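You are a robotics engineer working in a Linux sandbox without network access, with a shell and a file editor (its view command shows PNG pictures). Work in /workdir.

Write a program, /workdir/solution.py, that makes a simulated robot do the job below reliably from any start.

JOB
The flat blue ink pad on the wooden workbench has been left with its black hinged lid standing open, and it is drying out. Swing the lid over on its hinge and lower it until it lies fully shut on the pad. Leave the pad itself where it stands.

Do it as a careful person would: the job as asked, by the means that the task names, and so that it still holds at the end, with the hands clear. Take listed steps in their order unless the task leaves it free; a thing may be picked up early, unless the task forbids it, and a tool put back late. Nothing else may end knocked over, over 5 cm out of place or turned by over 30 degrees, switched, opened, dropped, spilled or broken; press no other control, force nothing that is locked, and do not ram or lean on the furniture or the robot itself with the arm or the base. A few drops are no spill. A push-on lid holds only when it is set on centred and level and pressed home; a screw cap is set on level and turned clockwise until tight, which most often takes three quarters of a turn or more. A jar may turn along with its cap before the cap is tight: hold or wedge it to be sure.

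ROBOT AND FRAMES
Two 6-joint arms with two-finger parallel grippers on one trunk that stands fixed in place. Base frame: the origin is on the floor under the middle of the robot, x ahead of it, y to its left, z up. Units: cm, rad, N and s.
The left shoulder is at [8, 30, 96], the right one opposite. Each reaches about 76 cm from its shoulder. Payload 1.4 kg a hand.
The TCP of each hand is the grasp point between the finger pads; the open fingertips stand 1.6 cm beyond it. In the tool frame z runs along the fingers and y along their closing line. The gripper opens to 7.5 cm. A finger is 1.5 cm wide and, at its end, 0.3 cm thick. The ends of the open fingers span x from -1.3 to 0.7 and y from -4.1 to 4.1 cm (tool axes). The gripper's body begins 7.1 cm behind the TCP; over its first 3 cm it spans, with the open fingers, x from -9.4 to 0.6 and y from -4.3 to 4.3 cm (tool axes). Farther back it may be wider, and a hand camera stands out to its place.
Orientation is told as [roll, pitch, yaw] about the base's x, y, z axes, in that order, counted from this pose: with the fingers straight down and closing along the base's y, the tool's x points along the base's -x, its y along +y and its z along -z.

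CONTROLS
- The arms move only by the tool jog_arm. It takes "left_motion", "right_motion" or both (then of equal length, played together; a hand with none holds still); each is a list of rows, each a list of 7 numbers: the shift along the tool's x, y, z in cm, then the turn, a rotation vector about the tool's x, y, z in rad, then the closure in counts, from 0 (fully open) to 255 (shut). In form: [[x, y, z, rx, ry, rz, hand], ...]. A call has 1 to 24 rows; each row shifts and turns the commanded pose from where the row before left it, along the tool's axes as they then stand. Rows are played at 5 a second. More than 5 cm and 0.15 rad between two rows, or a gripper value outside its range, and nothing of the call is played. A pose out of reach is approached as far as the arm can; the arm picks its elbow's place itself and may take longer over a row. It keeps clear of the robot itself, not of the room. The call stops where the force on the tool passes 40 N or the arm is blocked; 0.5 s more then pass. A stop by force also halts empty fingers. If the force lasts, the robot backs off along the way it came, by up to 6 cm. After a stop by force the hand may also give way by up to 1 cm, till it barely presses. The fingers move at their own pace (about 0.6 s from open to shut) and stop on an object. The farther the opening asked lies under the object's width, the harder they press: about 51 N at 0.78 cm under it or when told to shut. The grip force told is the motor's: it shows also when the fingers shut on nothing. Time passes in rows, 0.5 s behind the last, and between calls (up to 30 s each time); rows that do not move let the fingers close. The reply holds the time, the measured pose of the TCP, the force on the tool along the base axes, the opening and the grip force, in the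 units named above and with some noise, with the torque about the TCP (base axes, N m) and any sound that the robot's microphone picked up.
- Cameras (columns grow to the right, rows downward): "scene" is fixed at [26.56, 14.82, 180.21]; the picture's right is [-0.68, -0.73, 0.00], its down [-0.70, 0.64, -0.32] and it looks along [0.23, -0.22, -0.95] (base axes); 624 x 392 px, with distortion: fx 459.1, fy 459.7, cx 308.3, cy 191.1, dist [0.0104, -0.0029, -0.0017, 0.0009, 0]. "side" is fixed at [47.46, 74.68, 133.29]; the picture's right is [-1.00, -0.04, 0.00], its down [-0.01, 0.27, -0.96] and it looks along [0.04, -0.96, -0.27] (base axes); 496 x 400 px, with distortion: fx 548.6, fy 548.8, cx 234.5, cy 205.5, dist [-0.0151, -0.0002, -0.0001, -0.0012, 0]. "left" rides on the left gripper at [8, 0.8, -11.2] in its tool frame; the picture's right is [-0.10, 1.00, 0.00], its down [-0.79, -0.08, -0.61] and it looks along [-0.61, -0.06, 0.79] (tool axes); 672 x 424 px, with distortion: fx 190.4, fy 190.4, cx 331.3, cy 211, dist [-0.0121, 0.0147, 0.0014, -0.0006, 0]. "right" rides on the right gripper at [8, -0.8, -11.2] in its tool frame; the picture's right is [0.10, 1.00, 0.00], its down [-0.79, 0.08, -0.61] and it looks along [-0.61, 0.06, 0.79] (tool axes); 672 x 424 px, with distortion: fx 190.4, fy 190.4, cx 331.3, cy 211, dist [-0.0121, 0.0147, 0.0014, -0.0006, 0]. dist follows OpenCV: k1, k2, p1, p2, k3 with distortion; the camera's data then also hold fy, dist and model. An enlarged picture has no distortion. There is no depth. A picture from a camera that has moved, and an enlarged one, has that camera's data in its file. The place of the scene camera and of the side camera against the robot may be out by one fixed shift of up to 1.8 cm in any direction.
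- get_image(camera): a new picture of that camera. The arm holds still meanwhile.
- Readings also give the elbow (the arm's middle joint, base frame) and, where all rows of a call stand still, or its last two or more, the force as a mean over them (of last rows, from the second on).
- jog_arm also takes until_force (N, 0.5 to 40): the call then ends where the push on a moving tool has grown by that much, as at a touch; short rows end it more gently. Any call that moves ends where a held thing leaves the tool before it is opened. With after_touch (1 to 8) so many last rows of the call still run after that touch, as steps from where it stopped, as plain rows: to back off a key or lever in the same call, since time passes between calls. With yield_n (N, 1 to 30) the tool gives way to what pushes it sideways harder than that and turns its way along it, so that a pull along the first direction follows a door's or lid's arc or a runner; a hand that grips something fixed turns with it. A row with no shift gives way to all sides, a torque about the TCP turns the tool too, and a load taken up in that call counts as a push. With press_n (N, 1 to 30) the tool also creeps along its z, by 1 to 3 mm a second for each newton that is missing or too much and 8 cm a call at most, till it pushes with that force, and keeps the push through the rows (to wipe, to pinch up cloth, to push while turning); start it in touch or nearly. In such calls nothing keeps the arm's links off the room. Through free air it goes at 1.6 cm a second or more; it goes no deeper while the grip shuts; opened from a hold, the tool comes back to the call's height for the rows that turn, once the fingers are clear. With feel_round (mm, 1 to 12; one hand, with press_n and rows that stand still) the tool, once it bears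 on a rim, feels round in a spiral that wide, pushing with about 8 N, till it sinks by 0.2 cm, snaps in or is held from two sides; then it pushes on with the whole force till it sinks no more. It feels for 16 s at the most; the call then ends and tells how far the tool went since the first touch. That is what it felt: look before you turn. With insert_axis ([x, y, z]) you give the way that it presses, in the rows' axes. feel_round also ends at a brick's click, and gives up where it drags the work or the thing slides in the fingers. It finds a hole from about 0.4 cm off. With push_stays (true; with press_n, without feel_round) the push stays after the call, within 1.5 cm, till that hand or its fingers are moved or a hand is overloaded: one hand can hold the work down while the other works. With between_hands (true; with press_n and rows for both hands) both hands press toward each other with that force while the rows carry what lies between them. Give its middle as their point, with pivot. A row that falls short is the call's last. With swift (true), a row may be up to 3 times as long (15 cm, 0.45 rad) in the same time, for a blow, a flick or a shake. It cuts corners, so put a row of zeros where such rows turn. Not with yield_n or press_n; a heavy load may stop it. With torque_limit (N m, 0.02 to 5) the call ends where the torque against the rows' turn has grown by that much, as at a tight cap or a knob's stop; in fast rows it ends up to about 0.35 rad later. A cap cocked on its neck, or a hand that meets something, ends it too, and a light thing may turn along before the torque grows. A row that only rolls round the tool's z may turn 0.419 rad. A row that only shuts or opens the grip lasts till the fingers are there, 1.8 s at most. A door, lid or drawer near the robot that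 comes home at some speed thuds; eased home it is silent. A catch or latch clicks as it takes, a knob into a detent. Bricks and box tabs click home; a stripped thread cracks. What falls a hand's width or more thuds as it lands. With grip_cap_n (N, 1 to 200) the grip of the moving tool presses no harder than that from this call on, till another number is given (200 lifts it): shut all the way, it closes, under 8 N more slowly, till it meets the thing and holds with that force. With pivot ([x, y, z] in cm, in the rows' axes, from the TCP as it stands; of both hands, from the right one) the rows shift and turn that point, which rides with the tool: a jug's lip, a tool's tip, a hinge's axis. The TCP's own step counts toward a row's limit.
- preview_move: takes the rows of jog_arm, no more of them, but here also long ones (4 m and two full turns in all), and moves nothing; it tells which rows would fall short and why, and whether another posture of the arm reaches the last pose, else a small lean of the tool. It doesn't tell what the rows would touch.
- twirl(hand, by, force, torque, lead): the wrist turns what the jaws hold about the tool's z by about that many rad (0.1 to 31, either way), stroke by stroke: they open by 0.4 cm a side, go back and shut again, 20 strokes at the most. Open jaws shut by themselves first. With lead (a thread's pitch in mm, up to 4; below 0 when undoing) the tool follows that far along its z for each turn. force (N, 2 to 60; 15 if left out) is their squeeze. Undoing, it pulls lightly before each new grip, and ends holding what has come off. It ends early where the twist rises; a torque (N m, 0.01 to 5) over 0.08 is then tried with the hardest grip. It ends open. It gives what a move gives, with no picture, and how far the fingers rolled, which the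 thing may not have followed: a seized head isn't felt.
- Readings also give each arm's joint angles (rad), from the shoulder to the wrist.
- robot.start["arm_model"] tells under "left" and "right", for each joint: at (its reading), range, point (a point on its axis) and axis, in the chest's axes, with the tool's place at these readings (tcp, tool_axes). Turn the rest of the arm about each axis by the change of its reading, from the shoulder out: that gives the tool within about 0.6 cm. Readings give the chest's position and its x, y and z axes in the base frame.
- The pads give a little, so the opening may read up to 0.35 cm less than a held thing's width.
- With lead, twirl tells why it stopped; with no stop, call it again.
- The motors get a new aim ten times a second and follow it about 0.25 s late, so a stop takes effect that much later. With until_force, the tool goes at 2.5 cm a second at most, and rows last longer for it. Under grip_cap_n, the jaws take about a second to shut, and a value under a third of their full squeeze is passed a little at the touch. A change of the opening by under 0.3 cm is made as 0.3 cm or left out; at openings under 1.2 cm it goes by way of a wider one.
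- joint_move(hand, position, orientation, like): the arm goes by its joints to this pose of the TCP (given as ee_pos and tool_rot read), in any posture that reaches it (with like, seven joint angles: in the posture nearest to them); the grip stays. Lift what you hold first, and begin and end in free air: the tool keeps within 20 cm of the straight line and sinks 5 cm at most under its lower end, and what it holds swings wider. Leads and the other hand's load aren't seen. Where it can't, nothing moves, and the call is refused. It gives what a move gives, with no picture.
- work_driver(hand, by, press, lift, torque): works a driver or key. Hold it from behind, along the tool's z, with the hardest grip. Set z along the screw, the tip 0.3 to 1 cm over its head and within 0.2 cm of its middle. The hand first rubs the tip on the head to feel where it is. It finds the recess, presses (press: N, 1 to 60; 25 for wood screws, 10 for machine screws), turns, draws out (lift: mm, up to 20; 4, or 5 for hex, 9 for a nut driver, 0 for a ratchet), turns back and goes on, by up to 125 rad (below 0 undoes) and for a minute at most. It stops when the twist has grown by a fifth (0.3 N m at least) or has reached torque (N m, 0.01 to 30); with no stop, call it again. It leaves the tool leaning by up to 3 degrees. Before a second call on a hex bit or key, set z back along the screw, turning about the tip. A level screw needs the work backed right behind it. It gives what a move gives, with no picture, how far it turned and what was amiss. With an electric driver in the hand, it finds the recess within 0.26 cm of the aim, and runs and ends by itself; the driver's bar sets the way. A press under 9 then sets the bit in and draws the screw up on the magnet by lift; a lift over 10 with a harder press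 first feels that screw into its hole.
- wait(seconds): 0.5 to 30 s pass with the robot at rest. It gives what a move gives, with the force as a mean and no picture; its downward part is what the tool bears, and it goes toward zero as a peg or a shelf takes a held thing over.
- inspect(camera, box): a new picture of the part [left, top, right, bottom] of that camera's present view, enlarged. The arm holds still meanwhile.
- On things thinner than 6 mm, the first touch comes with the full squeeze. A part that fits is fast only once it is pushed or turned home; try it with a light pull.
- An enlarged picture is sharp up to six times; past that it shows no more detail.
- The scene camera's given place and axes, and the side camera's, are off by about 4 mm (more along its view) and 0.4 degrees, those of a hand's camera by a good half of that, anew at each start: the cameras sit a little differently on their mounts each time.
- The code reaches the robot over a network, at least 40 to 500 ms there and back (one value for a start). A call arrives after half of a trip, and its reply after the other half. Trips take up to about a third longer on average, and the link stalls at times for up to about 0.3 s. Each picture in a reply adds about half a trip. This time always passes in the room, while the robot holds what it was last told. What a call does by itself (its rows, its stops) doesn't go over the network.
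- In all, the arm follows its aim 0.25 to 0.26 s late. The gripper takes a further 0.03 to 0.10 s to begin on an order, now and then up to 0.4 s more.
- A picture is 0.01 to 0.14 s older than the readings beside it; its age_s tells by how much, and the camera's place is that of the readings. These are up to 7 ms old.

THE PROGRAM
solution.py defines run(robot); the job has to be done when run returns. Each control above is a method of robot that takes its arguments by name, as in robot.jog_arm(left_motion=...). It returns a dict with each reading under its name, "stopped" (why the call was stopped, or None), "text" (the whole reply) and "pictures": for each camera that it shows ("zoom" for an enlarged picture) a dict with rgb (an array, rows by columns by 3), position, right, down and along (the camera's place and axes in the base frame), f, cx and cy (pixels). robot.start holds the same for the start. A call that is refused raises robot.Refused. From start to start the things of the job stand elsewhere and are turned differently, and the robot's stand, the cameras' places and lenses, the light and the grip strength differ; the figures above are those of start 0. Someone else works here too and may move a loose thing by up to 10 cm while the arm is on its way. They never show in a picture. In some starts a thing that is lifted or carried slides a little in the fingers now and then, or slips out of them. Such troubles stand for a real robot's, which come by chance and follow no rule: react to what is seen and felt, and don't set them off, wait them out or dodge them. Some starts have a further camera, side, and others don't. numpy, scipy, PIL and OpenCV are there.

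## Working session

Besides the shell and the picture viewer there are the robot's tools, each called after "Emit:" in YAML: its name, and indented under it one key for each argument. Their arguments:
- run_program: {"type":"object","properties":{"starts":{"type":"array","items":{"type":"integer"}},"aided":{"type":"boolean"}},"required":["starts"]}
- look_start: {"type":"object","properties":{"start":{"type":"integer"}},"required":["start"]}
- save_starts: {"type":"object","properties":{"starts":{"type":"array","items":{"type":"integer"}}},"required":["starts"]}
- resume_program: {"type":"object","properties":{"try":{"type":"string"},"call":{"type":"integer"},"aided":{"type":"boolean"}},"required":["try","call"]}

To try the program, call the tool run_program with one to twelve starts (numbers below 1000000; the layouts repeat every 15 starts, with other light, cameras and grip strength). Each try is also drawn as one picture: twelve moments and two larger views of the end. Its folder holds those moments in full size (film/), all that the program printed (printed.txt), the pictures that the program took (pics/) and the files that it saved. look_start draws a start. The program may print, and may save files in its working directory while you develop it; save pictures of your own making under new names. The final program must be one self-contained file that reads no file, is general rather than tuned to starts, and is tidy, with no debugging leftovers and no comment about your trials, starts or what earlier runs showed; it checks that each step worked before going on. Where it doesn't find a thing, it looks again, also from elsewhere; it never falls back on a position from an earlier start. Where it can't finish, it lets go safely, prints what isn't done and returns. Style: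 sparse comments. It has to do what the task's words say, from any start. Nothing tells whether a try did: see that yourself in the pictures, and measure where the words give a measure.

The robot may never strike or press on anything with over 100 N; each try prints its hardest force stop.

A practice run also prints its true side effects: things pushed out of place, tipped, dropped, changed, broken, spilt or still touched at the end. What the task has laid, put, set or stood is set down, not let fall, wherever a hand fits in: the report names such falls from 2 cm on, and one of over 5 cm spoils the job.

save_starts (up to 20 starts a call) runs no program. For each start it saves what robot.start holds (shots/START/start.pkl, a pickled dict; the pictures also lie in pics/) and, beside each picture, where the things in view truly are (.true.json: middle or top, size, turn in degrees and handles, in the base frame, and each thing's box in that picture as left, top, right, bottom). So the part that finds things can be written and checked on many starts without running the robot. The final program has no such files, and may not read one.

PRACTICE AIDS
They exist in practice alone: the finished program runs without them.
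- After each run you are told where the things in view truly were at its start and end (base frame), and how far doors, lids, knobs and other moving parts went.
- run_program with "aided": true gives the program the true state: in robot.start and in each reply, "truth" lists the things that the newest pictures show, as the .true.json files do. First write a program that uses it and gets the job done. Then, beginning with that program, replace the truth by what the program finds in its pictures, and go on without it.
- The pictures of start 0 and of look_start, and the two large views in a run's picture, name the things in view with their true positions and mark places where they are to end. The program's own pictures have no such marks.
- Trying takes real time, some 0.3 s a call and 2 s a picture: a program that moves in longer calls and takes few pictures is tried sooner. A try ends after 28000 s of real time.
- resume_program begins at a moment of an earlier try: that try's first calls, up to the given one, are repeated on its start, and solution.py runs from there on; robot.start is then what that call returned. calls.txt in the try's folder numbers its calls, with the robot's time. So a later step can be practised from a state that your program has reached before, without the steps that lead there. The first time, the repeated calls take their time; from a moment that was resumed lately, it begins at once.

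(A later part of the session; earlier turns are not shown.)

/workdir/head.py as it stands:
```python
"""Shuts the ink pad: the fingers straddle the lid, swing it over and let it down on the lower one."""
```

```bash
cd /workdir && cat act.py && cat dev.py && cat lg.py && ls && ls runs
```

```text
GRIP_SPAN, TIP_AHEAD = 7.5, 1.6
TIP_RADIUS, SWING_GAP, RELEASE_HEIGHT = 5.7, 3.3, 0.5
JAW_STEP = 0.32
SHUT, LOW, SWING_END, LEAD = np.radians([3, 55, 26, 13])
ATTEMPTS = 5

# How far a fit may stray from its guess: position, turn, lid angle.
LEVEL_SPREAD = np.array([3, 3, 3, 0.01, 0.01, 0.2, 0.5])
HAND_SPREAD = np.array([3, 3, 3, 0.1, 0.1, 0.1, 0.15])
TRACK_SPREAD = np.array([0.4, 0.4, 0.4, 0.012, 0.012, 0.03, 0.3])


class Setback(Exception):
    """A step did not work out; the hand backs off and the job is looked at afresh."""


def enlarge(robot, camera, whole, points, margin):
    pixels = whole.project(points)
    half = np.maximum(np.ptp(pixels, axis=0) / 2 + margin, whole.size / 12)
    half = np.minimum(max(half / whole.size), 0.5) * whole.size
    middle = np.clip((pixels.min(0) + pixels.max(0)) / 2, half, whole.size - half)
    box = [int(round(v)) for v in (*(middle - half), *(middle + half))]
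    return View(robot.inspect(camera=camera, box=box)["pictures"]["zoom"])


def level_guesses(view, patch):
    """Pads lying level whose felt would look like this patch, with the hinge on either long side."""
    rays = view.rays(patch)
    flat = rays[:, :2] / np.maximum(-rays[:, 2:], 0.05)
    corners = cv2.boxPoints(cv2.minAreaRect((100 * flat).astype(np.float32))) / 100
    long_side = max(corners[1] - corners[0], corners[2] - corners[1], key=np.linalg.norm)
    drop = 2 * FELT[1, 0] / np.linalg.norm(long_side)
    middle = view.position + drop * np.r_[corners.mean(0), -1]
    guesses = []
    for flip in (0, np.pi):
        axes = turn(UP * (np.arctan2(long_side[1], long_side[0]) + flip))
        origin = middle - axes @ [0, WIDTH / 2, FELT[1, 2]]
        guesses += [Pad(origin, axes, angle) for angle in np.radians([65, 95, 125, 170])]
    return guesses


def survey(robot, camera, spread, last_seen):
    """Finds the pad by its blue felt, or, with the lid down, where it was last seen."""
    whole = View(robot.get_image(camera=camera)["pictures"][camera])
    spots = [level_guesses(whole, patch) for patch in blue_patches(whole)]
    spots += [[pad.levelled().opened(angle) for angle in np.radians([0, 15, 35])] for pad in last_seen]
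    for guesses in spots:
        view = enlarge(robot, camera, whole, np.vstack([g.edges() for g in guesses]), 6)
        patches = [p for p in blue_patches(view) if len(p) > 2000]
        if patches:
            guesses = guesses + [shift_onto(view, g, patches[0]) for g in level_guesses(view, patches[0])]
        pad, share = best_fit(view, guesses, spread, 6)
        if share > 0.7:
            return pad
    return None


def fingertip(view, expected):
    """The top of the dark finger that stands near this pixel."""
    reach = int(0.065 * view.f)
    left, top = np.maximum(expected.astype(int) - reach, 0)
    window = view.light[top:top + 5 * reach // 2, left:left + 2 * reach]
    dark = window < 0.55 * np.percentile(window, 3) + 0.45 * np.percentile(window, 75)
    labels, count = ndimage.label(ndimage.binary_opening(dark, iterations=2))
    if not count:
        return np.zeros(2)
    rows, columns = np.nonzero(labels == 1 + np.bincount(labels.ravel())[1:].argmax())
    return np.array([left + columns[rows < rows[0] + 6].mean(), top + rows[0]])


class Arm:
    JOINTS = [0, 1, 3, 4, 5, 6]
    FINGER = np.array([[0.9, -0.2, 1.8], [0.9, 0.6, 1.8], [-0.9, -0.2, 1.8], [-0.9, 0.6, 1.8],
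                       [0.9, -0.2, -7], [0.9, 3.4, -7], [-9, -0.2, -7], [-9, 3.4, -7]])

    def __init__(self, robot, hand):
        self.robot, self.hand = robot, hand
        self.model = {k: np.array(v) for k, v in robot.start["arm_model"][hand].items()}
        self.chest_axes = np.array(robot.start["chest axes"]).T
        self.chest = np.array(robot.start["chest position"])
        self.shoulder = self.chest + self.chest_axes @ self.model["point"][0]
        self.read(robot.start)
        self.home = self.position, self.axes
        self.gap = GRIP_SPAN
        self.camera = View(robot.start["pictures"][hand])
        self.mount = (self.camera.position - self.position) @ self.axes, self.camera.axes @ self.axes
        self.camera_shift = np.zeros(3)

    def read(self, reply):
        self.position = np.array(reply[self.hand + "_ee_pos"])
        self.axes = Rotation.from_euler("xyz", reply[self.hand + "_tool_rot"]).as_matrix() * [-1, 1, -1]
        self.opening = reply[self.hand + "_opening"]

    def reaches(self, poses):
        m = self.model
        low, high = m["range"][self.JOINTS].T + [[0.1], [-0.1]]
        low[2] = 0.45

        def misses(joints, position, axes):
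            p, r = m["tcp"], m["tool_axes"].T
            for k, q in zip(self.JOINTS[::-1], joints[::-1]):
                step = turn(m["axis"][k] * (q - m["at"][k]))
                p, r = m["point"][k] + step @ (p - m["point"][k]), step @ r
            return np.r_[self.chest + self.chest_axes @ p - position, 20 * turn_between(self.chest_axes @ r, axes)]

        first = np.clip(m["at"][self.JOINTS], low, high)
        return all(least_squares(misses, first, bounds=(low, high), args=pose[:2], max_nfev=40).cost < 1e-3
                   for pose in poses)

    def follow(self, poses, step=3.0):
        """Moves through (position, axes, gap); counting from the readings makes up for the joints' lag."""
        rows, position, axes = [], self.position, self.axes
        for goal, goal_axes, gap in poses:
            spin = axes.T @ turn_between(axes, goal_axes)
            n = int(np.ceil(max(np.linalg.norm(goal - position) / step, np.linalg.norm(spin) / 0.1, 1)))
            for k in range(1, n + 1):
                closure = 255 * (1 - (self.gap + (gap - self.gap) * k / n) / GRIP_SPAN)
                rows.append([*((goal - position) @ axes / n).tolist(), *(spin / n).tolist(), int(round(closure))])
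                axes = axes @ turn(spin / n)
            position, self.gap = goal, gap
        for k in range(0, len(rows), 24):
            reply = self.robot.jog_arm(**{self.hand + "_motion": rows[k:k + 24]})
            self.read(reply)
            if reply["stopped"]:
                raise Setback("the arm stopped: %s" % reply["stopped"])
        if np.linalg.norm(self.position - position) > 3:
            raise Setback("the arm fell short of its pose")

    def shift(self, vector, step=3.0):
        self.follow([(self.position + vector, self.axes, self.gap)], step)

    def stand_by(self):
        """Lifts the open hand above the bench's things and holds it back, out of the cameras' way."""
        position, axes = self.home
        if self.position[2] < position[2] + 8:
            self.shift(8 * UP)
        self.follow([(position + [2, 0, 16], turn([0, -0.45, 0]) @ axes, GRIP_SPAN)])

    def look(self, points, margin):
        """An enlarged picture of these points from the hand, with the fingers masked out."""
        self.read(self.robot.wait(seconds=0.5))
        self.camera.position = self.position + self.axes @ self.mount[0]
        self.camera.axes = self.mount[1] @ self.axes.T
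        view = enlarge(self.robot, self.hand, self.camera, points, margin)
        view.position += self.axes @ self.camera_shift
        for side in (-1, 1):
            corners = self.position + ((self.FINGER + [0, self.opening / 2, 0]) * [1, side, 1]) @ self.axes.T
            cv2.fillConvexPoly(view.hidden, cv2.convexHull(view.project(corners).astype(np.int32)), 1)
        return view

    def calibrate(self):
        """Corrects the hand camera's place by where it sees the two fingertips."""
        for gap in (GRIP_SPAN, 5.5, 4.0):
            if gap != self.gap:
                self.follow([(self.position + UP, turn([0, -0.1, 0]) @ self.axes, gap)])
            tips = np.array([[0.7, side * (self.opening / 2 + 0.165), TIP_AHEAD] for side in (-1, 1)])
            view = self.look(self.position + tips @ self.axes.T, 28)

            def pixels(shift):
                return view.project(self.position + (tips - shift) @ self.axes.T)

            seen = [fingertip(view, expected) for expected in pixels(0)]
            found = least_squares(lambda shift: (pixels(shift) - seen).ravel(), np.zeros(3))
            if np.abs(found.fun).max() < 2.5 and np.linalg.norm(found.x) < 1.5:
                self.camera_shift += found.x
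                return
        print("The fingertips are not made out; going by the hand camera's given place.")


class Fork:
    """The open fingers at the lid's near side edge, placed by the tip of the inner one."""

    def __init__(self, arm, pad, tilt, skew):
        self.arm, self.pad, self.tilt = arm, pad, tilt
        self.inward = np.sign(pad.axes[:, 0] @ (pad.origin - arm.shoulder))
        self.heading = turn(UP * skew) @ [self.inward, 0, 0]

    def pose(self, depth, out, height, roll):
        """The tip lies depth past the side edge, out from the hinge and height above it."""
        along = self.heading * np.sin(self.tilt) - UP * np.cos(self.tilt)
        above = self.heading * np.cos(self.tilt) + UP * np.sin(self.tilt)
        x = -(self.inward * np.cross(UP, self.heading) * np.cos(roll) + above * np.sin(roll))
        y = np.cross(along, x)
        tip = np.array([self.inward * (depth - HALF), out, height])
        centre = tip - TIP_AHEAD * along - self.inward * y * SWING_GAP / 2
        return self.pad.world(centre), self.pad.axes @ np.column_stack([x, y, along]), SWING_GAP

    def arc_point(self, angle, depth=None):
        """The depth shrinks on the way down: a finger that advances under the lid would shove the pad."""
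        if depth is None:
            depth = np.interp(angle, [SWING_END, 1.2], [1.5, 2.0])
        return np.array([depth, TIP_RADIUS * np.cos(angle), TIP_RADIUS * np.sin(angle)])

    def on_arc(self, angle, depth=None):
        roll = min(angle + np.interp(angle, [SWING_END, 0.9], [0.0, 0.14]), np.radians(100))
        return self.pose(*self.arc_point(angle, depth), roll)

    def lookout(self):
        return self.pose(-6, 3, 10, np.radians(80))

    def key_poses(self):
        return [self.lookout(), self.on_arc(self.pad.angle - LEAD if self.pad.angle > LOW else 0.1, 2.0),
                self.on_arc(0.8), self.on_arc(0.3), self.on_arc(SWING_END, -3)]

    def tip(self):
        """Where the inner fingertip is now: depth, out and height."""
        arm = self.arm
        x, y, z = self.pad.local(arm.position + arm.axes @ [0, self.inward * arm.opening / 2, TIP_AHEAD])
        return np.array([self.inward * x + HALF, y, z])

    def resting_angle(self):
        """The lid's angle if it lies on the inner finger."""
        depth, out, height = self.tip()
        slant = np.arctan2(height, out)
        return slant + depth / np.tan(self.tilt) * np.cos(slant) / np.hypot(out, height)

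    def sight(self):
        self.arm.follow([self.lookout()])
        view = self.arm.look(self.pad.edges(), 55)
        shifted = [shift_onto(view, self.pad, patch) for patch in blue_patches(view)]
        guesses = [self.pad] + [g for g in shifted if np.linalg.norm(g.origin - self.pad.origin) < 7]
        pad, share = best_fit(view, guesses, HAND_SPREAD, 12)
        if share < 0.7:
            raise Setback("the hand camera does not find the pad where it was")
        self.pad = pad

    def track(self, lid_angles):
        guesses = [self.pad.opened(angle) for angle in lid_angles]
        for margin, slack in ((18, 1), (35, 2)):
            view = self.arm.look(np.vstack([g.edges() for g in guesses]), margin)
            pad, share = best_fit(view, guesses, slack * TRACK_SPREAD, 8 * slack)
            if share > 0.55 and np.linalg.norm(pad.origin - self.pad.origin) < 2:
                self.pad = pad
                return
        raise Setback("the pad is not where it was")

    def check_lid(self):
        lowest = self.resting_angle()
        self.track(lowest + np.radians([-5, 2, 9, 16, 23]))
        if not np.radians(-10) < self.pad.angle - lowest < np.radians(30):
            raise Setback("the lid does not follow the fingers")

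    def straddle(self):
        for depth, tolerance in ((-3.0, 1.5), (-1.2, 0.6), (None, 0.6)):
            for _ in range(4):
                self.arm.follow([self.on_arc(self.pad.angle - LEAD, depth)], 1.0)
                self.track([self.pad.angle])
                if np.linalg.norm(self.tip() - self.arc_point(self.pad.angle - LEAD, depth)) < tolerance:
                    break
            else:
                raise Setback("the fingers do not line up with the lid")

    def swing(self):
        start = self.pad.angle - LEAD
        angles = np.linspace(start, SWING_END, 2 + int((start - SWING_END) / np.radians(20)))
        for a, b in zip(angles, angles[1:]):
            self.arm.follow([self.on_arc(angle) for angle in np.linspace(a, b, 9)[1:]])
            self.check_lid()

    def lower(self):
        """Lets the lid down by opening the jaws, which is smoother than moving the arm.

        The arm only steers, so that the inner fingertip passes just above the base's edge.
        """
        arm, check_depths = self.arm, [0.7, 1.1]
        for _ in range(70):
            depth, _, height = self.tip()
            along, opens = arm.axes[:, 2], self.inward * arm.axes[:, 1]
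            back, _, down = -opens @ self.pad.axes * [self.inward, 1, 1]
            too_low = RELEASE_HEIGHT - (height - depth * down / back)
            jaw_travel = (GRIP_SPAN - arm.gap) / 2
            if depth < -0.35 or 2 * jaw_travel < JAW_STEP:
                return
            if check_depths and depth < check_depths[-1]:
                check_depths.pop()
                self.check_lid()
            elif too_low > 0.12:
                arm.shift(-min(0.4 * too_low, 0.2) * along)
            elif too_low < -0.2:
                arm.shift(-0.12 * UP - 0.04 * along)
            elif depth - back * jaw_travel > -0.25 and height > 1.4:
                arm.shift(0.2 * opens)
            else:
                arm.follow([(arm.position, arm.axes, arm.gap + JAW_STEP)])
        raise Setback("the finger does not come out from under the lid")

    def press(self):
        """For a lid that sticks on the way down: a fingertip pushes it home from above."""
        above = self.pad.angle + np.radians(35)
        self.arm.follow([self.on_arc(above, -2.0), self.on_arc(above, 3.0)], 1.0)
        self.track([self.pad.angle])
        for angle in np.linspace(above, 0.11, 2 + int(above / 0.08)):
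            self.arm.follow([self.on_arc(angle, 3.0)])
        self.arm.shift(2 * UP, 0.5)

    def shut_lid(self):
        self.arm.stand_by()
        self.arm.calibrate()
        self.sight()
        if self.pad.angle > LOW:
            self.straddle()
            self.swing()
            self.lower()
        elif self.pad.angle > SHUT:
            self.press()

    def withdraw(self):
        if self.tip()[0] > -4:
            self.arm.shift(-6 * self.arm.axes[:, 2], 0.6)
        self.arm.stand_by()


def plan(arms, pad):
    """Picks the arm and the tool's lean with which every step is in reach."""
    arms = sorted(arms, key=lambda arm: np.linalg.norm(pad.origin - arm.shoulder))
    for tilt in np.radians([55, 62, 68]):
        for skew in np.radians([0, 15, -15, 28, -28]):
            for arm in arms:
                fork = Fork(arm, pad, tilt, skew)
                if arm.reaches(fork.key_poses()):
                    return fork
    return None


def attempt(robot, step):
    try:
        step()
    except (Setback, robot.Refused) as why:
        print("Setback: %s." % why)


def find_pad(robot, arms, last_seen):
    """Looks with the fixed cameras, then raises one hand after the other and looks from there as well."""
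    fixed = [(camera, LEVEL_SPREAD) for camera in ("scene", "side") if camera in robot.start["pictures"]]
    for arm in [None] + arms:
        if arm:
            attempt(robot, arm.stand_by)
        for camera, spread in fixed + ([(arm.hand, HAND_SPREAD)] if arm else []):
            pad = survey(robot, camera, spread, last_seen)
            if pad:
                return pad
    return None


def run(robot):
    arms = [Arm(robot, hand) for hand in ("right", "left")]
    pad = find_pad(robot, arms, [])
    for _ in range(ATTEMPTS):
        if pad is None or pad.angle < SHUT:
            break
        fork = plan(arms, pad)
        if fork is None:
            print("Not done: the lid is out of reach and stays open.")
            return
        attempt(robot, fork.shut_lid)
        attempt(robot, fork.withdraw)
        pad = find_pad(robot, arms, [pad, fork.pad])
    if pad is None:
        print("Not done for sure: the ink pad is not to be found, so its lid may be open.")
    elif pad.angle < SHUT:
        print("Done: the lid lies shut on the pad.")
    else:
        print("Not done: the lid still stands %.0f degrees open." % np.degrees(pad.angle))


import pickle, time
np.set_printoptions(precision=2, suppress=True, linewidth=200)
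_run, _best = run, best_fit
FITS, STATE, LOG = [], {}, ['']
import builtins
_print = builtins.print
def print(*a): LOG.append(' '.join(map(str, a)))
def _desc(p): return f"{p.origin} rot {np.degrees(Rotation.from_matrix(p.axes).as_rotvec()).round(1)} ang {np.degrees(p.angle):.1f}"
def best_fit(view, guesses, spread, tries):
    t = time.process_time(); pad, share = _best(view, guesses, spread, tries)
    pic = dict(rgb=view.rgb.astype(np.uint8), position=view.position, right=view.axes[0], down=view.axes[1], along=view.axes[2], f=view.f, cx=view.centre[0], cy=view.centre[1])
    FITS.append(dict(pic=pic, hidden=view.hidden, guesses=[(g.origin, g.axes, g.angle) for g in guesses], spread=spread, pad=(pad.origin, pad.axes, pad.angle), share=share, true=STATE.get('lid')))
    tip = ''
    f = STATE.get('fork')
    if f is not None and spread is not LEVEL_SPREAD:
        old, f.pad = f.pad, pad; tip = f.tip(); f.pad = old
    print(f"fit{len(FITS)-1} {_desc(pad)} true {STATE.get('lid')} sh {share:.2f} tip {tip} {time.process_time()-t:.1f}s")
    return pad, share
_follow = Arm.follow
def _f(self, poses, step=3.0):
    try: _follow(self, poses, step)
    finally:
        f = STATE.get('fork')
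        if (VERBOSE and f and f.tip()[2] < 3) or STATE.get('heard'): print('   mv tip', f.tip() if f else None, 'gap %.1f rel %.2f rest %.1f' % (self.opening, f.release_height(), np.degrees(f.resting_angle())) if f else '', 'lid', STATE.get('lid'), STATE.get('pad'), STATE.pop('heard', ''))
Arm.follow = _f
_plan = plan
def plan(*a):
    f = STATE['fork'] = _plan(*a)
    if f: print('plan', f.arm.hand, round(np.degrees(f.tilt)), f.heading)
    return f
class Proxy:
    def __init__(s, r): s.r = r; s.start = r.start; s.Refused = r.Refused
    def __getattr__(s, n):
        def call(**kw):
            rep = getattr(s.r, n)(**kw)
            for t in rep.get('truth', []):
                if t['name'] == 'ink pad lid': STATE['lid'] = t['now']
                if t['name'] == 'ink pad': STATE['pad'] = (t['centre'], t['yaw'])
            odd = [l for l in rep['text'].split('\n') if 'heard' in l or 'reach' in l]
            if odd: print('   !!', n, odd); STATE['heard'] = 'HEARD'
            return rep
        return call
def run(robot):
    try: _run(Proxy(robot))
    finally:
        pickle.dump(FITS, open('fits.pkl', 'wb'))
        open('log.txt', 'w').write('\n'.join(LOG)); _print(LOG[-1])

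_cal = Arm.calibrate
def _c(self): _cal(self); print('cal', self.gap, self.camera_shift)
Arm.calibrate = _c

def _rel(self):
    depth, _, height = self.tip(); x, _, z = self.arm.axes[:, 1] @ self.pad.axes
    return height - depth * z / (self.inward * x)
Fork.release_height = _rel
import sys,glob,re
# one line per try: shares, lid before the thud, final pad pose, setbacks
for d in sorted(glob.glob(f'runs/{sys.argv[1]}_start*'),key=lambda d:int(d.split('start')[1])):
    L=open(d+'/log.txt').read().split('\n')
    sh=[re.search(r'sh (\S+)',l).group(1)[1:] for l in L if l.startswith('fit')]
    err=[abs(float(m.group(1))-float(m.group(2))) for l in L if l.startswith('fit') for m in [re.search(r'ang (\S+) true (\S+)',l)] if m.group(2)!='None']
    mv=[l for l in L if 'mv tip' in l]
    lids=[float(re.search(r'lid (\S+)',l).group(1)) for l in mv]
    k=next((i for i,a in enumerate(lids) if a<0.5),None)
    last=re.search(r'tip (\[.*?\]) gap (\S+) rel (\S+)',mv[k-1]).groups() if k else ''
    pad=re.search(r'\(\[.*\)',mv[-1]).group(0) if mv else ''
    odd=[l.strip()[:60] for l in L if l.startswith(('Setback','The f','Not')) or '!!' in l]
    print(d[9:],' '.join(sh),'| err %.1f'%max(err or [0]),'| n',len(mv),'drop',lids[k-1] if k else None,*last,pad,odd,L[-1][:4])
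act.py
act_old.py
build.sh
calib.py
dev.py
exp.py
fr.py
head.py
kin.py
lg.py
m.png
m0.png
m1.png
m2.png
mont.py
ov.py
pics
refit.py
runs
sf.py
shots
slack.py
solution.py
start0
summ.py
t_jac.py
t_plan.py
t_sight.py
t_tips.py
t_z.py
tp.py
vis.py
002_start0
003_start0
004_start0
005_start0
005_start8
006_start0
007_start0
008_start0
008_start1
008_start2
008_start3
008_start5
008_start8
009_start0
009_start1
010_start0
010_start2
010_start4
010_start6
010_start7
010_start8
011_start10
011_start11
011_start6
011_start7
011_start9
012_start9
013_start6
014_start6
```

```bash
cd /workdir && python3 lg.py 009; python3 lg.py 010; python3 lg.py 011; cat runs/011_start9/log.txt; cat t_sight.py; cat sf.py
```

```text
start0 .90 .91 .81 .80 .79 .80 .77 .73 .70 .64 .00 | err 0.3 | n 19 drop 7.3 [-0.17  5.85  0.71] 5.5 0.95 ([63.0, -6.4, 90.7], -180.0) ["!! jog_arm ['heard: thud']"] fit1
start1 .94 .93 .86 .81 .78 .78 .77 .77 .67 .99 | err 0.8 | n 25 drop 3.1 [-0.05  5.91  0.26] 5.9 0.33 ([63.1, -6.3, 90.7], 180.0) ["!! jog_arm ['heard: thud']"] fit9
start0 .90 .92 .81 .81 .79 .78 .78 .74 .65 .67 .00 | err 0.6 | n 30 drop 1.7 [-0.16  5.98  0.03] 7.5 0.25 ([63.0, -6.4, 90.7], -180.0) [] Done
start2 .91 .92 .78 .76 .76 .77 .79 .79 .70 .69 .69 .96 | err 1.4 | n 29 drop 2.2 [-0.25  5.88  0.08] 7.4 0.43 ([63.1, -11.3, 90.7], 179.0) ["!! jog_arm ['heard: thud']"] Done
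start4 .91 .92 .78 .77 .81 .82 .86 .77 .79 .77 .69 .67 .73 .99 | err 1.3 | n 28 drop 5.5 [-0.03  5.95  0.44] 6.8 0.48 ([63.0, -6.4, 90.7], 180.0) ["!! jog_arm ['heard: thud']"] Done
start6 .94 .78 .94 .89 .70 .55 .64 .79 .79 .84 .78 .78 .73 .71 .72 .99 | err 2.1 | n 70 drop 8.6 [0.17 6.33 0.54] 7.5 0.25 ([63.1, -6.3, 90.7], 179.0) ['Setback: the hand camera does not find the pad where it was.', 'Setback: the finger does not come out from under the lid.', "!! jog_arm ['heard: thud']"] Done
start7 .96 .86 .85 .82 .85 .81 .80 .81 .73 .72 .76 .92 | err 0.7 | n 70 drop 8.5 [0.18 6.53 0.58] 7.5 0.28 ([63.1, -1.3, 90.7], 180.0) ['Setback: the finger does not come out from under the lid.', "!! jog_arm ['heard: thud']"] Done
start8 .91 .88 .79 .85 .76 .77 .80 .76 .72 .73 .73 .99 | err 0.8 | n 29 drop 2.0 [-0.18  5.84  0.17] 6.5 0.42 ([68.0, -11.4, 90.7], -180.0) ["!! jog_arm ['heard: thud']"] Done
start6 .94 .89 .78 .78 .80 .82 .78 .80 .78 .72 .78 .99 | err 1.0 | n 29 drop 15.5 [0.59 6.19 1.31] 7.4 0.38 ([63.0, -6.3, 90.7], 180.0) ["!! jog_arm ['heard: thud']"] Done
start7 .96 .85 .85 .82 .83 .81 .82 .83 .76 .78 .78 .90 | err 1.4 | n 39 drop 7.9 [0.08 6.61 0.76] 7.1 0.63 ([63.0, -1.3, 90.7], 180.0) ["!! jog_arm ['heard: thud']"] Done
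start9 .74 .88 .82 .81 .81 .80 .79 .79 .71 .72 .51 .74 | err 2.1 | n 70 drop 14.0 [0.25 6.94 1.31] 6.5 0.78 ([62.9, -6.0, 90.7], 178.0) ['Setback: the finger does not come out from under the lid.', "!! jog_arm ['heard: thud']", 'Setback: the arm fell short of its pose.'] Done
start10 .92 .77 .67 .52 .74 .75 .75 .76 .80 .80 .80 .68 .69 .00 | err 1.3 | n 42 drop 9.9 [0.23 5.82 0.84] 7.1 0.49 ([63.1, -11.3, 90.7], 180.0) ["!! jog_arm ['heard: thud']"] Done
start11 .95 .94 .78 .79 .78 .80 .80 .77 .75 .78 .00 | err 0.8 | n 38 drop 1.8 [-0.32  5.89  0.23] 6.9 0.68 ([63.1, -11.4, 90.7], 180.0) ["!! jog_arm ['heard: thud']"] Done

fit0 [63.68 -9.71 90.15] rot [ 0.1 -0.2  0.1] ang 92.5 true 92.2 sh 0.74 tip  2.7s
plan right 55 [1. 0. 0.]
cal 7.5 [ 0.24 -0.17  0.09]
fit1 [63.39 -9.84 90.55] rot [ 1.5  0.1 -0.3] ang 92.4 true 92.2 sh 0.88 tip [-6.02  3.04  9.59] 0.9s
fit2 [ 63.12 -10.11  90.72] rot [ 1.4  0.2 -1.2] ang 92.3 true 92.2 sh 0.82 tip [-2.62  1.37  6.23] 0.7s
fit3 [ 63.14 -10.12  90.75] rot [ 1.4  0.1 -1.2] ang 92.3 true 92.2 sh 0.81 tip [-1.3   0.93  5.03] 0.7s
fit4 [ 63.14 -10.05  90.79] rot [ 1.3  0.2 -1.2] ang 92.4 true 92.2 sh 0.81 tip [2.06 1.18 5.66] 0.7s
fit5 [62.99 -9.8  90.72] rot [ 1.4  0.2 -1. ] ang 87.9 true 87.8 sh 0.80 tip [2.21 2.27 5.19] 1.1s
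fit6 [62.98 -9.84 90.63] rot [ 1.5 -0.1 -0.9] ang 63.8 true 63.8 sh 0.79 tip [1.67 4.16 3.89] 1.1s
   mv tip [1.61 5.22 2.87] gap 3.3 rel 0.54 rest 38.3 lid 37.5 ([63.0, -6.4, 90.7], 180.0) 
fit7 [63.04 -9.82 90.5 ] rot [ 1.3 -0.3 -1.1] ang 38.0 true 37.4 sh 0.79 tip [1.54 5.16 3.01] 1.0s
   mv tip [1.55 5.19 2.96] gap 3.3 rel 0.76 rest 38.7 lid 36.6 ([63.0, -6.4, 90.7], 180.0) 
   mv tip [1.52 5.15 2.79] gap 3.3 rel 0.63 rest 37.6 lid 35.5 ([63.0, -6.4, 90.7], 180.0) 
   mv tip [1.4  5.22 2.61] gap 3.3 rel 0.63 rest 35.2 lid 32.8 ([63.0, -6.4, 90.7], 180.0) 
   mv tip [1.36 5.34 2.57] gap 3.3 rel 0.64 rest 34.0 lid 31.7 ([63.0, -6.4, 90.7], 180.0) 
   mv tip [1.23 5.42 2.39] gap 3.3 rel 0.65 rest 31.4 lid 29.1 ([63.0, -6.4, 90.7], 180.0) 
   mv tip [1.11 5.51 2.23] gap 3.3 rel 0.67 rest 29.0 lid 27.0 ([63.0, -6.4, 90.7], 180.0) 
   mv tip [0.97 5.62 2.08] gap 3.3 rel 0.71 rest 26.4 lid 25.2 ([63.0, -6.4, 90.7], 180.0) 
fit8 [63.12 -9.67 90.47] rot [ 1.  -1.  -1.6] ang 25.6 true 25.1 sh 0.71 tip [0.86 5.41 2.2 ] 1.0s
   mv tip [0.87 5.42 2.11] gap 3.3 rel 0.93 rest 26.9 lid 24.5 ([63.0, -6.4, 90.7], 180.0) 
   mv tip [0.76 5.42 1.93] gap 3.3 rel 0.90 rest 24.6 lid 22.5 ([63.0, -6.4, 90.7], 180.0) 
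   mv tip [0.7  5.5  1.86] gap 3.3 rel 0.91 rest 23.3 lid 21.9 ([63.0, -6.4, 90.7], 180.0) 
   mv tip [0.73 5.49 1.85] gap 3.3 rel 0.86 rest 23.4 lid 21.7 ([63.0, -6.4, 90.7], 180.0) 
   mv tip [0.71 5.48 1.69] gap 3.3 rel 0.73 rest 21.9 lid 20.5 ([63.0, -6.4, 90.7], 180.0) 
   mv tip [0.69 5.43 1.54] gap 3.3 rel 0.61 rest 20.6 lid 19.3 ([63.0, -6.4, 90.7], -180.0) 
fit9 [63.24 -9.58 90.44] rot [ 0.7 -1.3 -1.5] ang 19.8 true 19.2 sh 0.72 tip [0.58 5.33 1.62] 1.0s
   mv tip [0.59 5.34 1.59] gap 3.3 rel 0.80 rest 20.6 lid 18.8 ([63.0, -6.4, 90.7], -180.0) 
   mv tip [0.56 5.37 1.57] gap 3.3 rel 0.81 rest 20.2 lid 18.8 ([63.0, -6.4, 90.7], -180.0) 
   mv tip [0.58 5.39 1.57] gap 3.3 rel 0.80 rest 20.2 lid 18.9 ([63.0, -6.4, 90.7], -180.0) 
   mv tip [0.65 5.43 1.56] gap 3.3 rel 0.67 rest 20.4 lid 19.1 ([63.0, -6.4, 90.7], -180.0) 
   mv tip [0.68 5.47 1.57] gap 3.6 rel 0.61 rest 20.6 lid 19.0 ([63.0, -6.4, 90.7], -180.0) 
   mv tip [0.69 5.48 1.53] gap 3.9 rel 0.55 rest 20.3 lid 18.9 ([63.0, -6.4, 90.7], -180.0) 
   mv tip [0.68 5.49 1.52] gap 3.9 rel 0.55 rest 20.1 lid 18.9 ([63.0, -6.4, 90.7], -180.0) 
   mv tip [0.66 5.52 1.53] gap 3.9 rel 0.59 rest 19.9 lid 18.9 ([63.0, -6.4, 90.7], 180.0) 
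   mv tip [0.69 5.55 1.54] gap 4.2 rel 0.53 rest 20.1 lid 18.7 ([63.0, -6.4, 90.7], 180.0) 
   mv tip [0.68 5.57 1.54] gap 4.2 rel 0.53 rest 20.0 lid 18.6 ([63.0, -6.4, 90.7], 180.0) 
   mv tip [0.67 5.58 1.51] gap 4.2 rel 0.51 rest 19.7 lid 18.6 ([63.0, -6.4, 90.7], 180.0) 
   mv tip [0.64 5.58 1.52] gap 4.2 rel 0.55 rest 19.5 lid 18.5 ([63.0, -6.4, 90.7], 180.0) 
   mv tip [0.62 5.61 1.5 ] gap 4.2 rel 0.55 rest 19.1 lid 18.4 ([63.0, -6.4, 90.7], 180.0) 
   mv tip [0.62 5.66 1.49] gap 4.2 rel 0.52 rest 18.8 lid 18.2 ([63.0, -6.3, 90.7], 180.0) 
   mv tip [0.6  5.68 1.47] gap 4.2 rel 0.52 rest 18.5 lid 18.2 ([63.0, -6.3, 90.7], 180.0) 
   mv tip [0.6  5.71 1.47] gap 4.2 rel 0.51 rest 18.4 lid 18.1 ([63.0, -6.3, 90.7], 180.0) 
   mv tip [0.6  5.74 1.46] gap 4.2 rel 0.49 rest 18.1 lid 18.0 ([63.0, -6.3, 90.7], 180.0) 
   mv tip [0.51 5.9  1.46] gap 4.2 rel 0.63 rest 17.2 lid 17.1 ([63.0, -6.3, 90.7], 180.0) 
   mv tip [0.45 6.11 1.44] gap 4.2 rel 0.70 rest 16.1 lid 15.9 ([63.0, -6.3, 90.7], 180.0) 
   mv tip [0.44 6.13 1.41] gap 4.2 rel 0.68 rest 15.7 lid 15.8 ([63.0, -6.3, 90.7], 180.0) 
   mv tip [0.42 6.13 1.41] gap 4.6 rel 0.71 rest 15.6 lid 15.8 ([63.0, -6.3, 90.7], 180.0) 
   mv tip [0.42 6.15 1.42] gap 4.6 rel 0.71 rest 15.6 lid 15.8 ([63.0, -6.3, 90.7], 180.0) 
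   mv tip [0.42 6.16 1.39] gap 4.6 rel 0.68 rest 15.3 lid 15.8 ([63.0, -6.3, 90.7], 180.0) 
   mv tip [0.43 6.19 1.44] gap 4.8 rel 0.70 rest 15.7 lid 15.7 ([63.0, -6.3, 90.7], 180.0) 
   mv tip [0.43 6.23 1.43] gap 4.8 rel 0.69 rest 15.6 lid 15.6 ([63.0, -6.3, 90.7], 180.0) 
   mv tip [0.42 6.24 1.43] gap 4.8 rel 0.68 rest 15.5 lid 15.6 ([63.0, -6.3, 90.7], 180.0) 
   mv tip [0.42 6.25 1.4 ] gap 4.8 rel 0.65 rest 15.2 lid 15.5 ([63.0, -6.3, 90.7], 180.0) 
   mv tip [0.43 6.3  1.39] gap 5.2 rel 0.61 rest 15.1 lid 15.4 ([63.0, -6.3, 90.7], 179.0) 
   mv tip [0.39 6.34 1.4 ] gap 5.5 rel 0.68 rest 14.8 lid 15.3 ([63.0, -6.2, 90.7], 179.0) 
   mv tip [0.43 6.37 1.37] gap 5.8 rel 0.57 rest 14.7 lid 15.2 ([63.0, -6.2, 90.7], 179.0) 
   mv tip [0.36 6.5  1.4 ] gap 6.2 rel 0.72 rest 14.3 lid 14.7 ([63.0, -6.2, 90.7], 179.0) 
   mv tip [0.36 6.51 1.38] gap 6.2 rel 0.70 rest 14.1 lid 14.7 ([63.0, -6.2, 90.7], 179.0) 
   mv tip [0.33 6.63 1.37] gap 6.5 rel 0.75 rest 13.6 lid 14.2 ([63.0, -6.2, 90.7], 179.0) 
   mv tip [0.31 6.64 1.37] gap 6.5 rel 0.77 rest 13.5 lid 14.2 ([63.0, -6.2, 90.7], 179.0) 
   mv tip [0.31 6.64 1.39] gap 6.5 rel 0.79 rest 13.6 lid 14.2 ([63.0, -6.2, 90.7], 179.0) 
   mv tip [0.32 6.66 1.39] gap 6.5 rel 0.78 rest 13.6 lid 14.2 ([63.0, -6.2, 90.7], 179.0) 
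   mv tip [0.3  6.69 1.39] gap 6.5 rel 0.80 rest 13.5 lid 14.1 ([63.0, -6.2, 90.7], 179.0) 
   mv tip [0.3  6.7  1.37] gap 6.5 rel 0.78 rest 13.3 lid 14.1 ([63.0, -6.2, 90.7], 179.0) 
   mv tip [0.29 6.73 1.36] gap 6.5 rel 0.79 rest 13.1 lid 14.1 ([63.0, -6.1, 90.7], 179.0) 
   mv tip [0.29 6.75 1.37] gap 6.5 rel 0.80 rest 13.1 lid 14.1 ([63.0, -6.1, 90.7], 179.0) 
   mv tip [0.29 6.77 1.35] gap 6.5 rel 0.77 rest 13.0 lid 14.1 ([63.0, -6.1, 90.7], 179.0) 
   mv tip [0.28 6.79 1.35] gap 6.5 rel 0.80 rest 12.9 lid 14.1 ([63.0, -6.1, 90.7], 179.0) 
   mv tip [0.29 6.8  1.33] gap 6.5 rel 0.77 rest 12.7 lid 14.1 ([63.0, -6.1, 90.7], 179.0) 
   mv tip [0.29 6.81 1.35] gap 6.5 rel 0.79 rest 12.9 lid 14.1 ([63.0, -6.1, 90.7], 179.0) 
   mv tip [0.28 6.81 1.36] gap 6.5 rel 0.81 rest 12.9 lid 14.1 ([63.0, -6.1, 90.7], 179.0) 
   mv tip [0.28 6.82 1.35] gap 6.5 rel 0.80 rest 12.8 lid 14.0 ([63.0, -6.1, 90.7], 179.0) 
   mv tip [0.27 6.83 1.36] gap 6.5 rel 0.81 rest 12.8 lid 14.1 ([63.0, -6.1, 90.7], 179.0) 
   mv tip [0.27 6.86 1.34] gap 6.5 rel 0.80 rest 12.6 lid 14.0 ([63.0, -6.1, 90.7], 179.0) 
   mv tip [0.26 6.87 1.34] gap 6.5 rel 0.81 rest 12.5 lid 14.0 ([63.0, -6.1, 90.7], 179.0) 
   mv tip [0.26 6.88 1.33] gap 6.5 rel 0.80 rest 12.4 lid 14.0 ([63.0, -6.0, 90.7], 178.0) 
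   mv tip [0.26 6.9  1.32] gap 6.5 rel 0.79 rest 12.3 lid 14.0 ([62.9, -6.0, 90.7], 178.0) 
   mv tip [0.25 6.91 1.31] gap 6.5 rel 0.79 rest 12.2 lid 14.0 ([62.9, -6.0, 90.7], 178.0) 
   mv tip [0.26 6.92 1.31] gap 6.5 rel 0.78 rest 12.1 lid 14.0 ([62.9, -6.0, 90.7], 178.0) 
   mv tip [0.24 6.94 1.31] gap 6.5 rel 0.81 rest 12.0 lid 14.0 ([62.9, -6.0, 90.7], 178.0) 
   mv tip [0.25 6.94 1.31] gap 6.5 rel 0.78 rest 12.1 lid 14.0 ([62.9, -6.0, 90.7], 178.0) 
Setback: the finger does not come out from under the lid.
   !! jog_arm ['heard: thud']
   mv tip [-6.52  7.68  0.34] gap 6.5 rel 10.41 rest -31.4 lid -0.0 ([62.9, -6.0, 90.7], 178.0) HEARD
Setback: the arm fell short of its pose.
fit10 [63.55 -9.6  90.21] rot [-0.1 -0.1 -1.7] ang -2.1 true -0.0 sh 0.51 tip  0.6s
fit11 [ 62.88 -10.11  93.67] rot [-0.3 -0.2 -1.7] ang -0.9 true -0.0 sh 0.74 tip  0.6s
Done: the lid lies shut on the pad.import sys,pickle,glob,time
exec(open('head.py').read()+open('vis.py').read())
from multiprocessing import Pool
np.set_printoptions(precision=1,suppress=True,linewidth=200)
def load(f):
    v=View(f['pic']); v.hidden=f['hidden']; return v
def rv(p): return np.degrees(Rotation.from_matrix(p.axes).as_rotvec())
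def job(a):
    d,tries,ys=a
    F=pickle.load(open(d+'/fits.pkl','rb')); out=[]; pad=None
    ref=[Pad(*f['pad']) for f in F if f['spread'][0]<2 and f['true']<70][0]
    for f in F:
        if f['spread'][3]==0.1:
            G=[Pad(*g) for g in f['guesses']]; G=[g for g in G if np.linalg.norm(g.origin-G[0].origin)<6]
            pad,sh=best_fit(load(f),G,f['spread'],tries); out.append('S')
        elif f['spread'][0]<2 and f['true']>80:
            pad,sh=best_fit(load(f),[pad.opened(g[2]) if len(f['guesses'])>1 else pad for g in f['guesses']],np.array([.4,.4,.4,.012,.012,ys,.3]),8)
        else: continue
        out.append('%+.1f/%.0f'%(rv(pad)[2]-rv(ref)[2],100*sh))
    return d[5:]+' '+' '.join(out)
D=sorted(sum([glob.glob(f'runs/{r}_start*') for r in sys.argv[1:]],[]))
with Pool(8) as P:
    for tries,ys in ((12,.012),(30,.03)):
        print(tries,ys); print('\n'.join(P.map(job,[(d,tries,ys) for d in D])))
import sys,pickle
from ov import *
def load(f):
    v=View(f['pic']); v.hidden=f['hidden']; return v
def show(F,ids,cols=3,scale=0.95,pads=None,out='m.png'):
    ims=[]
        f=F[i]; v=load(f); p=Pad(*f['pad']) if pads is None else pads[k]
        im=draw(v,p,scale)
        cs,_=cv2.findContours(cv2.resize(v.hidden,None,fx=scale,fy=scale,interpolation=0),0,1); cv2.drawContours(im,cs,-1,(0,200,0),1)
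        cv2.putText(im,f"{i} a={np.degrees(p.angle):.1f} t={f['true']} sh={f['share']:.2f}",(5,18),0,.55,(255,0,255),2); ims.append(im)
    tile(ims,cols,out)
if __name__=='__main__':
    F=pickle.load(open(sys.argv[1]+'/fits.pkl','rb')); show(F,list(map(int,sys.argv[2:])))
```

```bash
cd /workdir && cat runs/011_start10/log.txt; nproc
```

```text
fit0 [ 62.77 -14.84  89.75] rot [-0.2  0.3  0.3] ang 92.1 true 92.2 sh 0.92 tip  2.8s
plan right 55 [1. 0. 0.]
cal 5.5 [ 0.1  -0.06  0.15]
fit1 [ 62.26 -16.31  88.62] rot [-2.6 -1.9 -3. ] ang 93.5 true 92.2 sh 0.77 tip [-5.35  3.22 12.25] 1.0s
fit2 [ 63.17 -16.06  88.44] rot [-0.9 -2.  -1. ] ang 92.4 true 92.2 sh 0.67 tip [-3.87  1.35  5.91] 0.7s
fit3 [ 63.11 -16.11  88.6 ] rot [-1.  -1.6 -2.8] ang 93.4 true 92.2 sh 0.52 tip [-1.56  0.61  4.81] 0.6s
fit4 [ 63.69 -15.57  88.05] rot [0.5 2.5 2.5] ang 91.3 true 92.2 sh 0.74 tip [-2.4   0.87  4.82] 1.2s
fit5 [ 63.19 -15.78  88.08] rot [-0.1  5.1 -1.1] ang 92.4 true 92.2 sh 0.75 tip [-0.7   1.07  5.85] 0.6s
fit6 [ 63.14 -15.85  88.51] rot [-0.2  5.3 -1.3] ang 92.4 true 92.2 sh 0.75 tip [1.92 1.26 5.  ] 0.6s
fit7 [ 63.07 -15.86  88.57] rot [-0.3  5.2 -1.3] ang 92.5 true 92.2 sh 0.76 tip [2.2  1.14 5.67] 0.6s
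fit8 [ 63.05 -15.72  88.59] rot [-0.5  5.1 -0.9] ang 87.5 true 87.5 sh 0.80 tip [2.07 2.28 4.95] 1.0s
fit9 [ 63.2  -15.8   88.53] rot [-0.7  4.9 -0.8] ang 64.9 true 64.8 sh 0.80 tip [1.45 4.08 4.05] 1.0s
   mv tip [1.65 5.21 2.81] gap 3.3 rel 0.44 rest 38.1 lid 34.3 ([63.0, -11.4, 90.7], -180.0) 
fit10 [ 63.46 -15.84  88.55] rot [-1.   4.5 -0.6] ang 34.8 true 34.2 sh 0.80 tip [1.41 5.25 2.8 ] 1.0s
   mv tip [1.41 5.27 2.78] gap 3.3 rel 0.79 rest 36.2 lid 34.0 ([63.0, -11.4, 90.7], -180.0) 
   mv tip [1.42 5.28 2.75] gap 3.3 rel 0.74 rest 36.0 lid 33.6 ([63.0, -11.4, 90.7], -180.0) 
   mv tip [1.4  5.27 2.54] gap 3.3 rel 0.56 rest 34.4 lid 31.9 ([63.0, -11.4, 90.7], -180.0) 
   mv tip [1.32 5.28 2.36] gap 3.3 rel 0.50 rest 32.4 lid 29.7 ([63.0, -11.4, 90.7], -180.0) 
   mv tip [1.21 5.37 2.2 ] gap 3.3 rel 0.50 rest 30.0 lid 27.8 ([63.0, -11.4, 90.7], -180.0) 
   mv tip [1.09 5.55 2.05] gap 3.3 rel 0.52 rest 27.1 lid 25.4 ([63.0, -11.4, 90.7], -180.0) 
fit11 [ 63.64 -15.72  88.49] rot [-1.6  4.1 -0.8] ang 26.2 true 25.3 sh 0.68 tip [0.9  5.39 2.17] 1.0s
   mv tip [0.9  5.36 2.08] gap 3.3 rel 0.86 rest 27.1 lid 24.6 ([63.0, -11.4, 90.7], -180.0) 
   mv tip [0.86 5.45 2.  ] gap 3.3 rel 0.83 rest 25.8 lid 23.8 ([63.0, -11.4, 90.7], -180.0) 
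   mv tip [0.87 5.44 1.95] gap 3.3 rel 0.77 rest 25.4 lid 23.5 ([63.0, -11.4, 90.7], -180.0) 
   mv tip [0.84 5.48 1.87] gap 3.3 rel 0.72 rest 24.4 lid 22.8 ([63.0, -11.4, 90.7], -180.0) 
   mv tip [0.79 5.42 1.65] gap 3.3 rel 0.57 rest 22.3 lid 21.1 ([63.0, -11.4, 90.7], -180.0) 
   mv tip [0.7  5.48 1.49] gap 3.6 rel 0.53 rest 20.0 lid 19.4 ([63.0, -11.4, 90.7], -180.0) 
   mv tip [0.61 5.52 1.38] gap 3.9 rel 0.55 rest 18.2 lid 17.9 ([63.0, -11.4, 90.7], -180.0) 
fit12 [ 63.78 -15.55  88.42] rot [-1.7  3.6 -1. ] ang 18.3 true 17.8 sh 0.69 tip [0.46 5.33 1.48] 0.9s
   mv tip [0.47 5.34 1.48] gap 3.9 rel 0.84 rest 18.7 lid 17.7 ([63.0, -11.4, 90.7], -180.0) 
   mv tip [0.44 5.38 1.46] gap 3.9 rel 0.87 rest 18.3 lid 17.4 ([63.0, -11.4, 90.7], -180.0) 
   mv tip [0.43 5.4  1.43] gap 3.9 rel 0.86 rest 17.8 lid 17.0 ([63.0, -11.4, 90.7], -180.0) 
   mv tip [0.44 5.39 1.42] gap 3.9 rel 0.84 rest 17.8 lid 16.9 ([63.0, -11.4, 90.7], -180.0) 
   mv tip [0.43 5.38 1.3 ] gap 3.9 rel 0.72 rest 16.7 lid 16.0 ([63.0, -11.4, 90.7], -180.0) 
   mv tip [0.49 5.41 1.25] gap 3.9 rel 0.59 rest 16.4 lid 15.5 ([63.0, -11.4, 90.7], -180.0) 
   mv tip [0.55 5.53 1.17] gap 4.2 rel 0.42 rest 15.7 lid 14.5 ([63.1, -11.4, 90.7], 180.0) 
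   mv tip [0.44 5.62 1.  ] gap 4.6 rel 0.38 rest 13.1 lid 12.3 ([63.1, -11.4, 90.7], 180.0) 
   mv tip [0.36 5.69 0.88] gap 4.9 rel 0.38 rest 11.3 lid 10.9 ([63.1, -11.4, 90.7], 180.0) 
   mv tip [0.37 5.67 0.87] gap 5.2 rel 0.35 rest 11.2 lid 10.9 ([63.1, -11.4, 90.7], 180.0) 
   mv tip [0.36 5.68 0.86] gap 5.2 rel 0.36 rest 11.1 lid 10.9 ([63.1, -11.4, 90.7], 180.0) 
   mv tip [0.35 5.7  0.86] gap 5.2 rel 0.38 rest 11.0 lid 10.9 ([63.1, -11.4, 90.7], 180.0) 
   mv tip [0.35 5.7  0.86] gap 5.2 rel 0.38 rest 11.0 lid 10.9 ([63.1, -11.4, 90.7], 180.0) 
   mv tip [0.35 5.69 0.85] gap 5.2 rel 0.36 rest 10.9 lid 10.8 ([63.1, -11.4, 90.7], 180.0) 
   mv tip [0.35 5.69 0.85] gap 5.2 rel 0.36 rest 10.9 lid 10.8 ([63.1, -11.3, 90.7], 180.0) 
   mv tip [0.35 5.69 0.85] gap 5.2 rel 0.36 rest 10.9 lid 10.8 ([63.1, -11.3, 90.7], 180.0) 
   mv tip [0.36 5.7  0.84] gap 5.2 rel 0.33 rest 10.9 lid 10.8 ([63.1, -11.3, 90.7], 180.0) 
   mv tip [0.36 5.7  0.85] gap 5.2 rel 0.35 rest 11.0 lid 10.8 ([63.1, -11.3, 90.7], 180.0) 
   mv tip [0.35 5.7  0.85] gap 5.2 rel 0.36 rest 10.9 lid 10.8 ([63.1, -11.3, 90.7], 180.0) 
   mv tip [0.31 5.67 0.87] gap 5.2 rel 0.43 rest 10.9 lid 10.6 ([63.1, -11.3, 90.7], 180.0) 
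   mv tip [0.28 5.71 0.87] gap 5.5 rel 0.47 rest 10.5 lid 10.4 ([63.1, -11.3, 90.7], 180.0) 
   mv tip [0.27 5.72 0.89] gap 5.9 rel 0.49 rest 10.8 lid 10.4 ([63.1, -11.3, 90.7], 180.0) 
   mv tip [0.29 5.73 0.84] gap 6.2 rel 0.42 rest 10.4 lid 10.3 ([63.1, -11.3, 90.7], 180.0) 
   mv tip [0.27 5.76 0.85] gap 6.5 rel 0.44 rest 10.2 lid 10.3 ([63.1, -11.3, 90.7], 180.0) 
   mv tip [0.29 5.77 0.83] gap 6.8 rel 0.40 rest 10.1 lid 10.2 ([63.1, -11.3, 90.7], 180.0) 
   mv tip [0.23 5.82 0.84] gap 7.1 rel 0.49 rest 9.8 lid 9.9 ([63.1, -11.3, 90.7], 180.0) 
   !! jog_arm ['heard: thud']
   mv tip [-0.51  5.94  0.08] gap 7.5 rel 0.81 rest -2.7 lid -0.0 ([63.1, -11.3, 90.7], 180.0) HEARD
   mv tip [-5.64  6.28  2.61] gap 7.5 rel 10.04 rest -8.2 lid -0.0 ([63.1, -11.3, 90.7], 180.0) 
fit13 [ 62.94 -14.78  89.48] rot [-0.   0.3  0. ] ang -0.3 true -0.0 sh 1.00 tip  0.6s
Done: the lid lies shut on the pad.2
```

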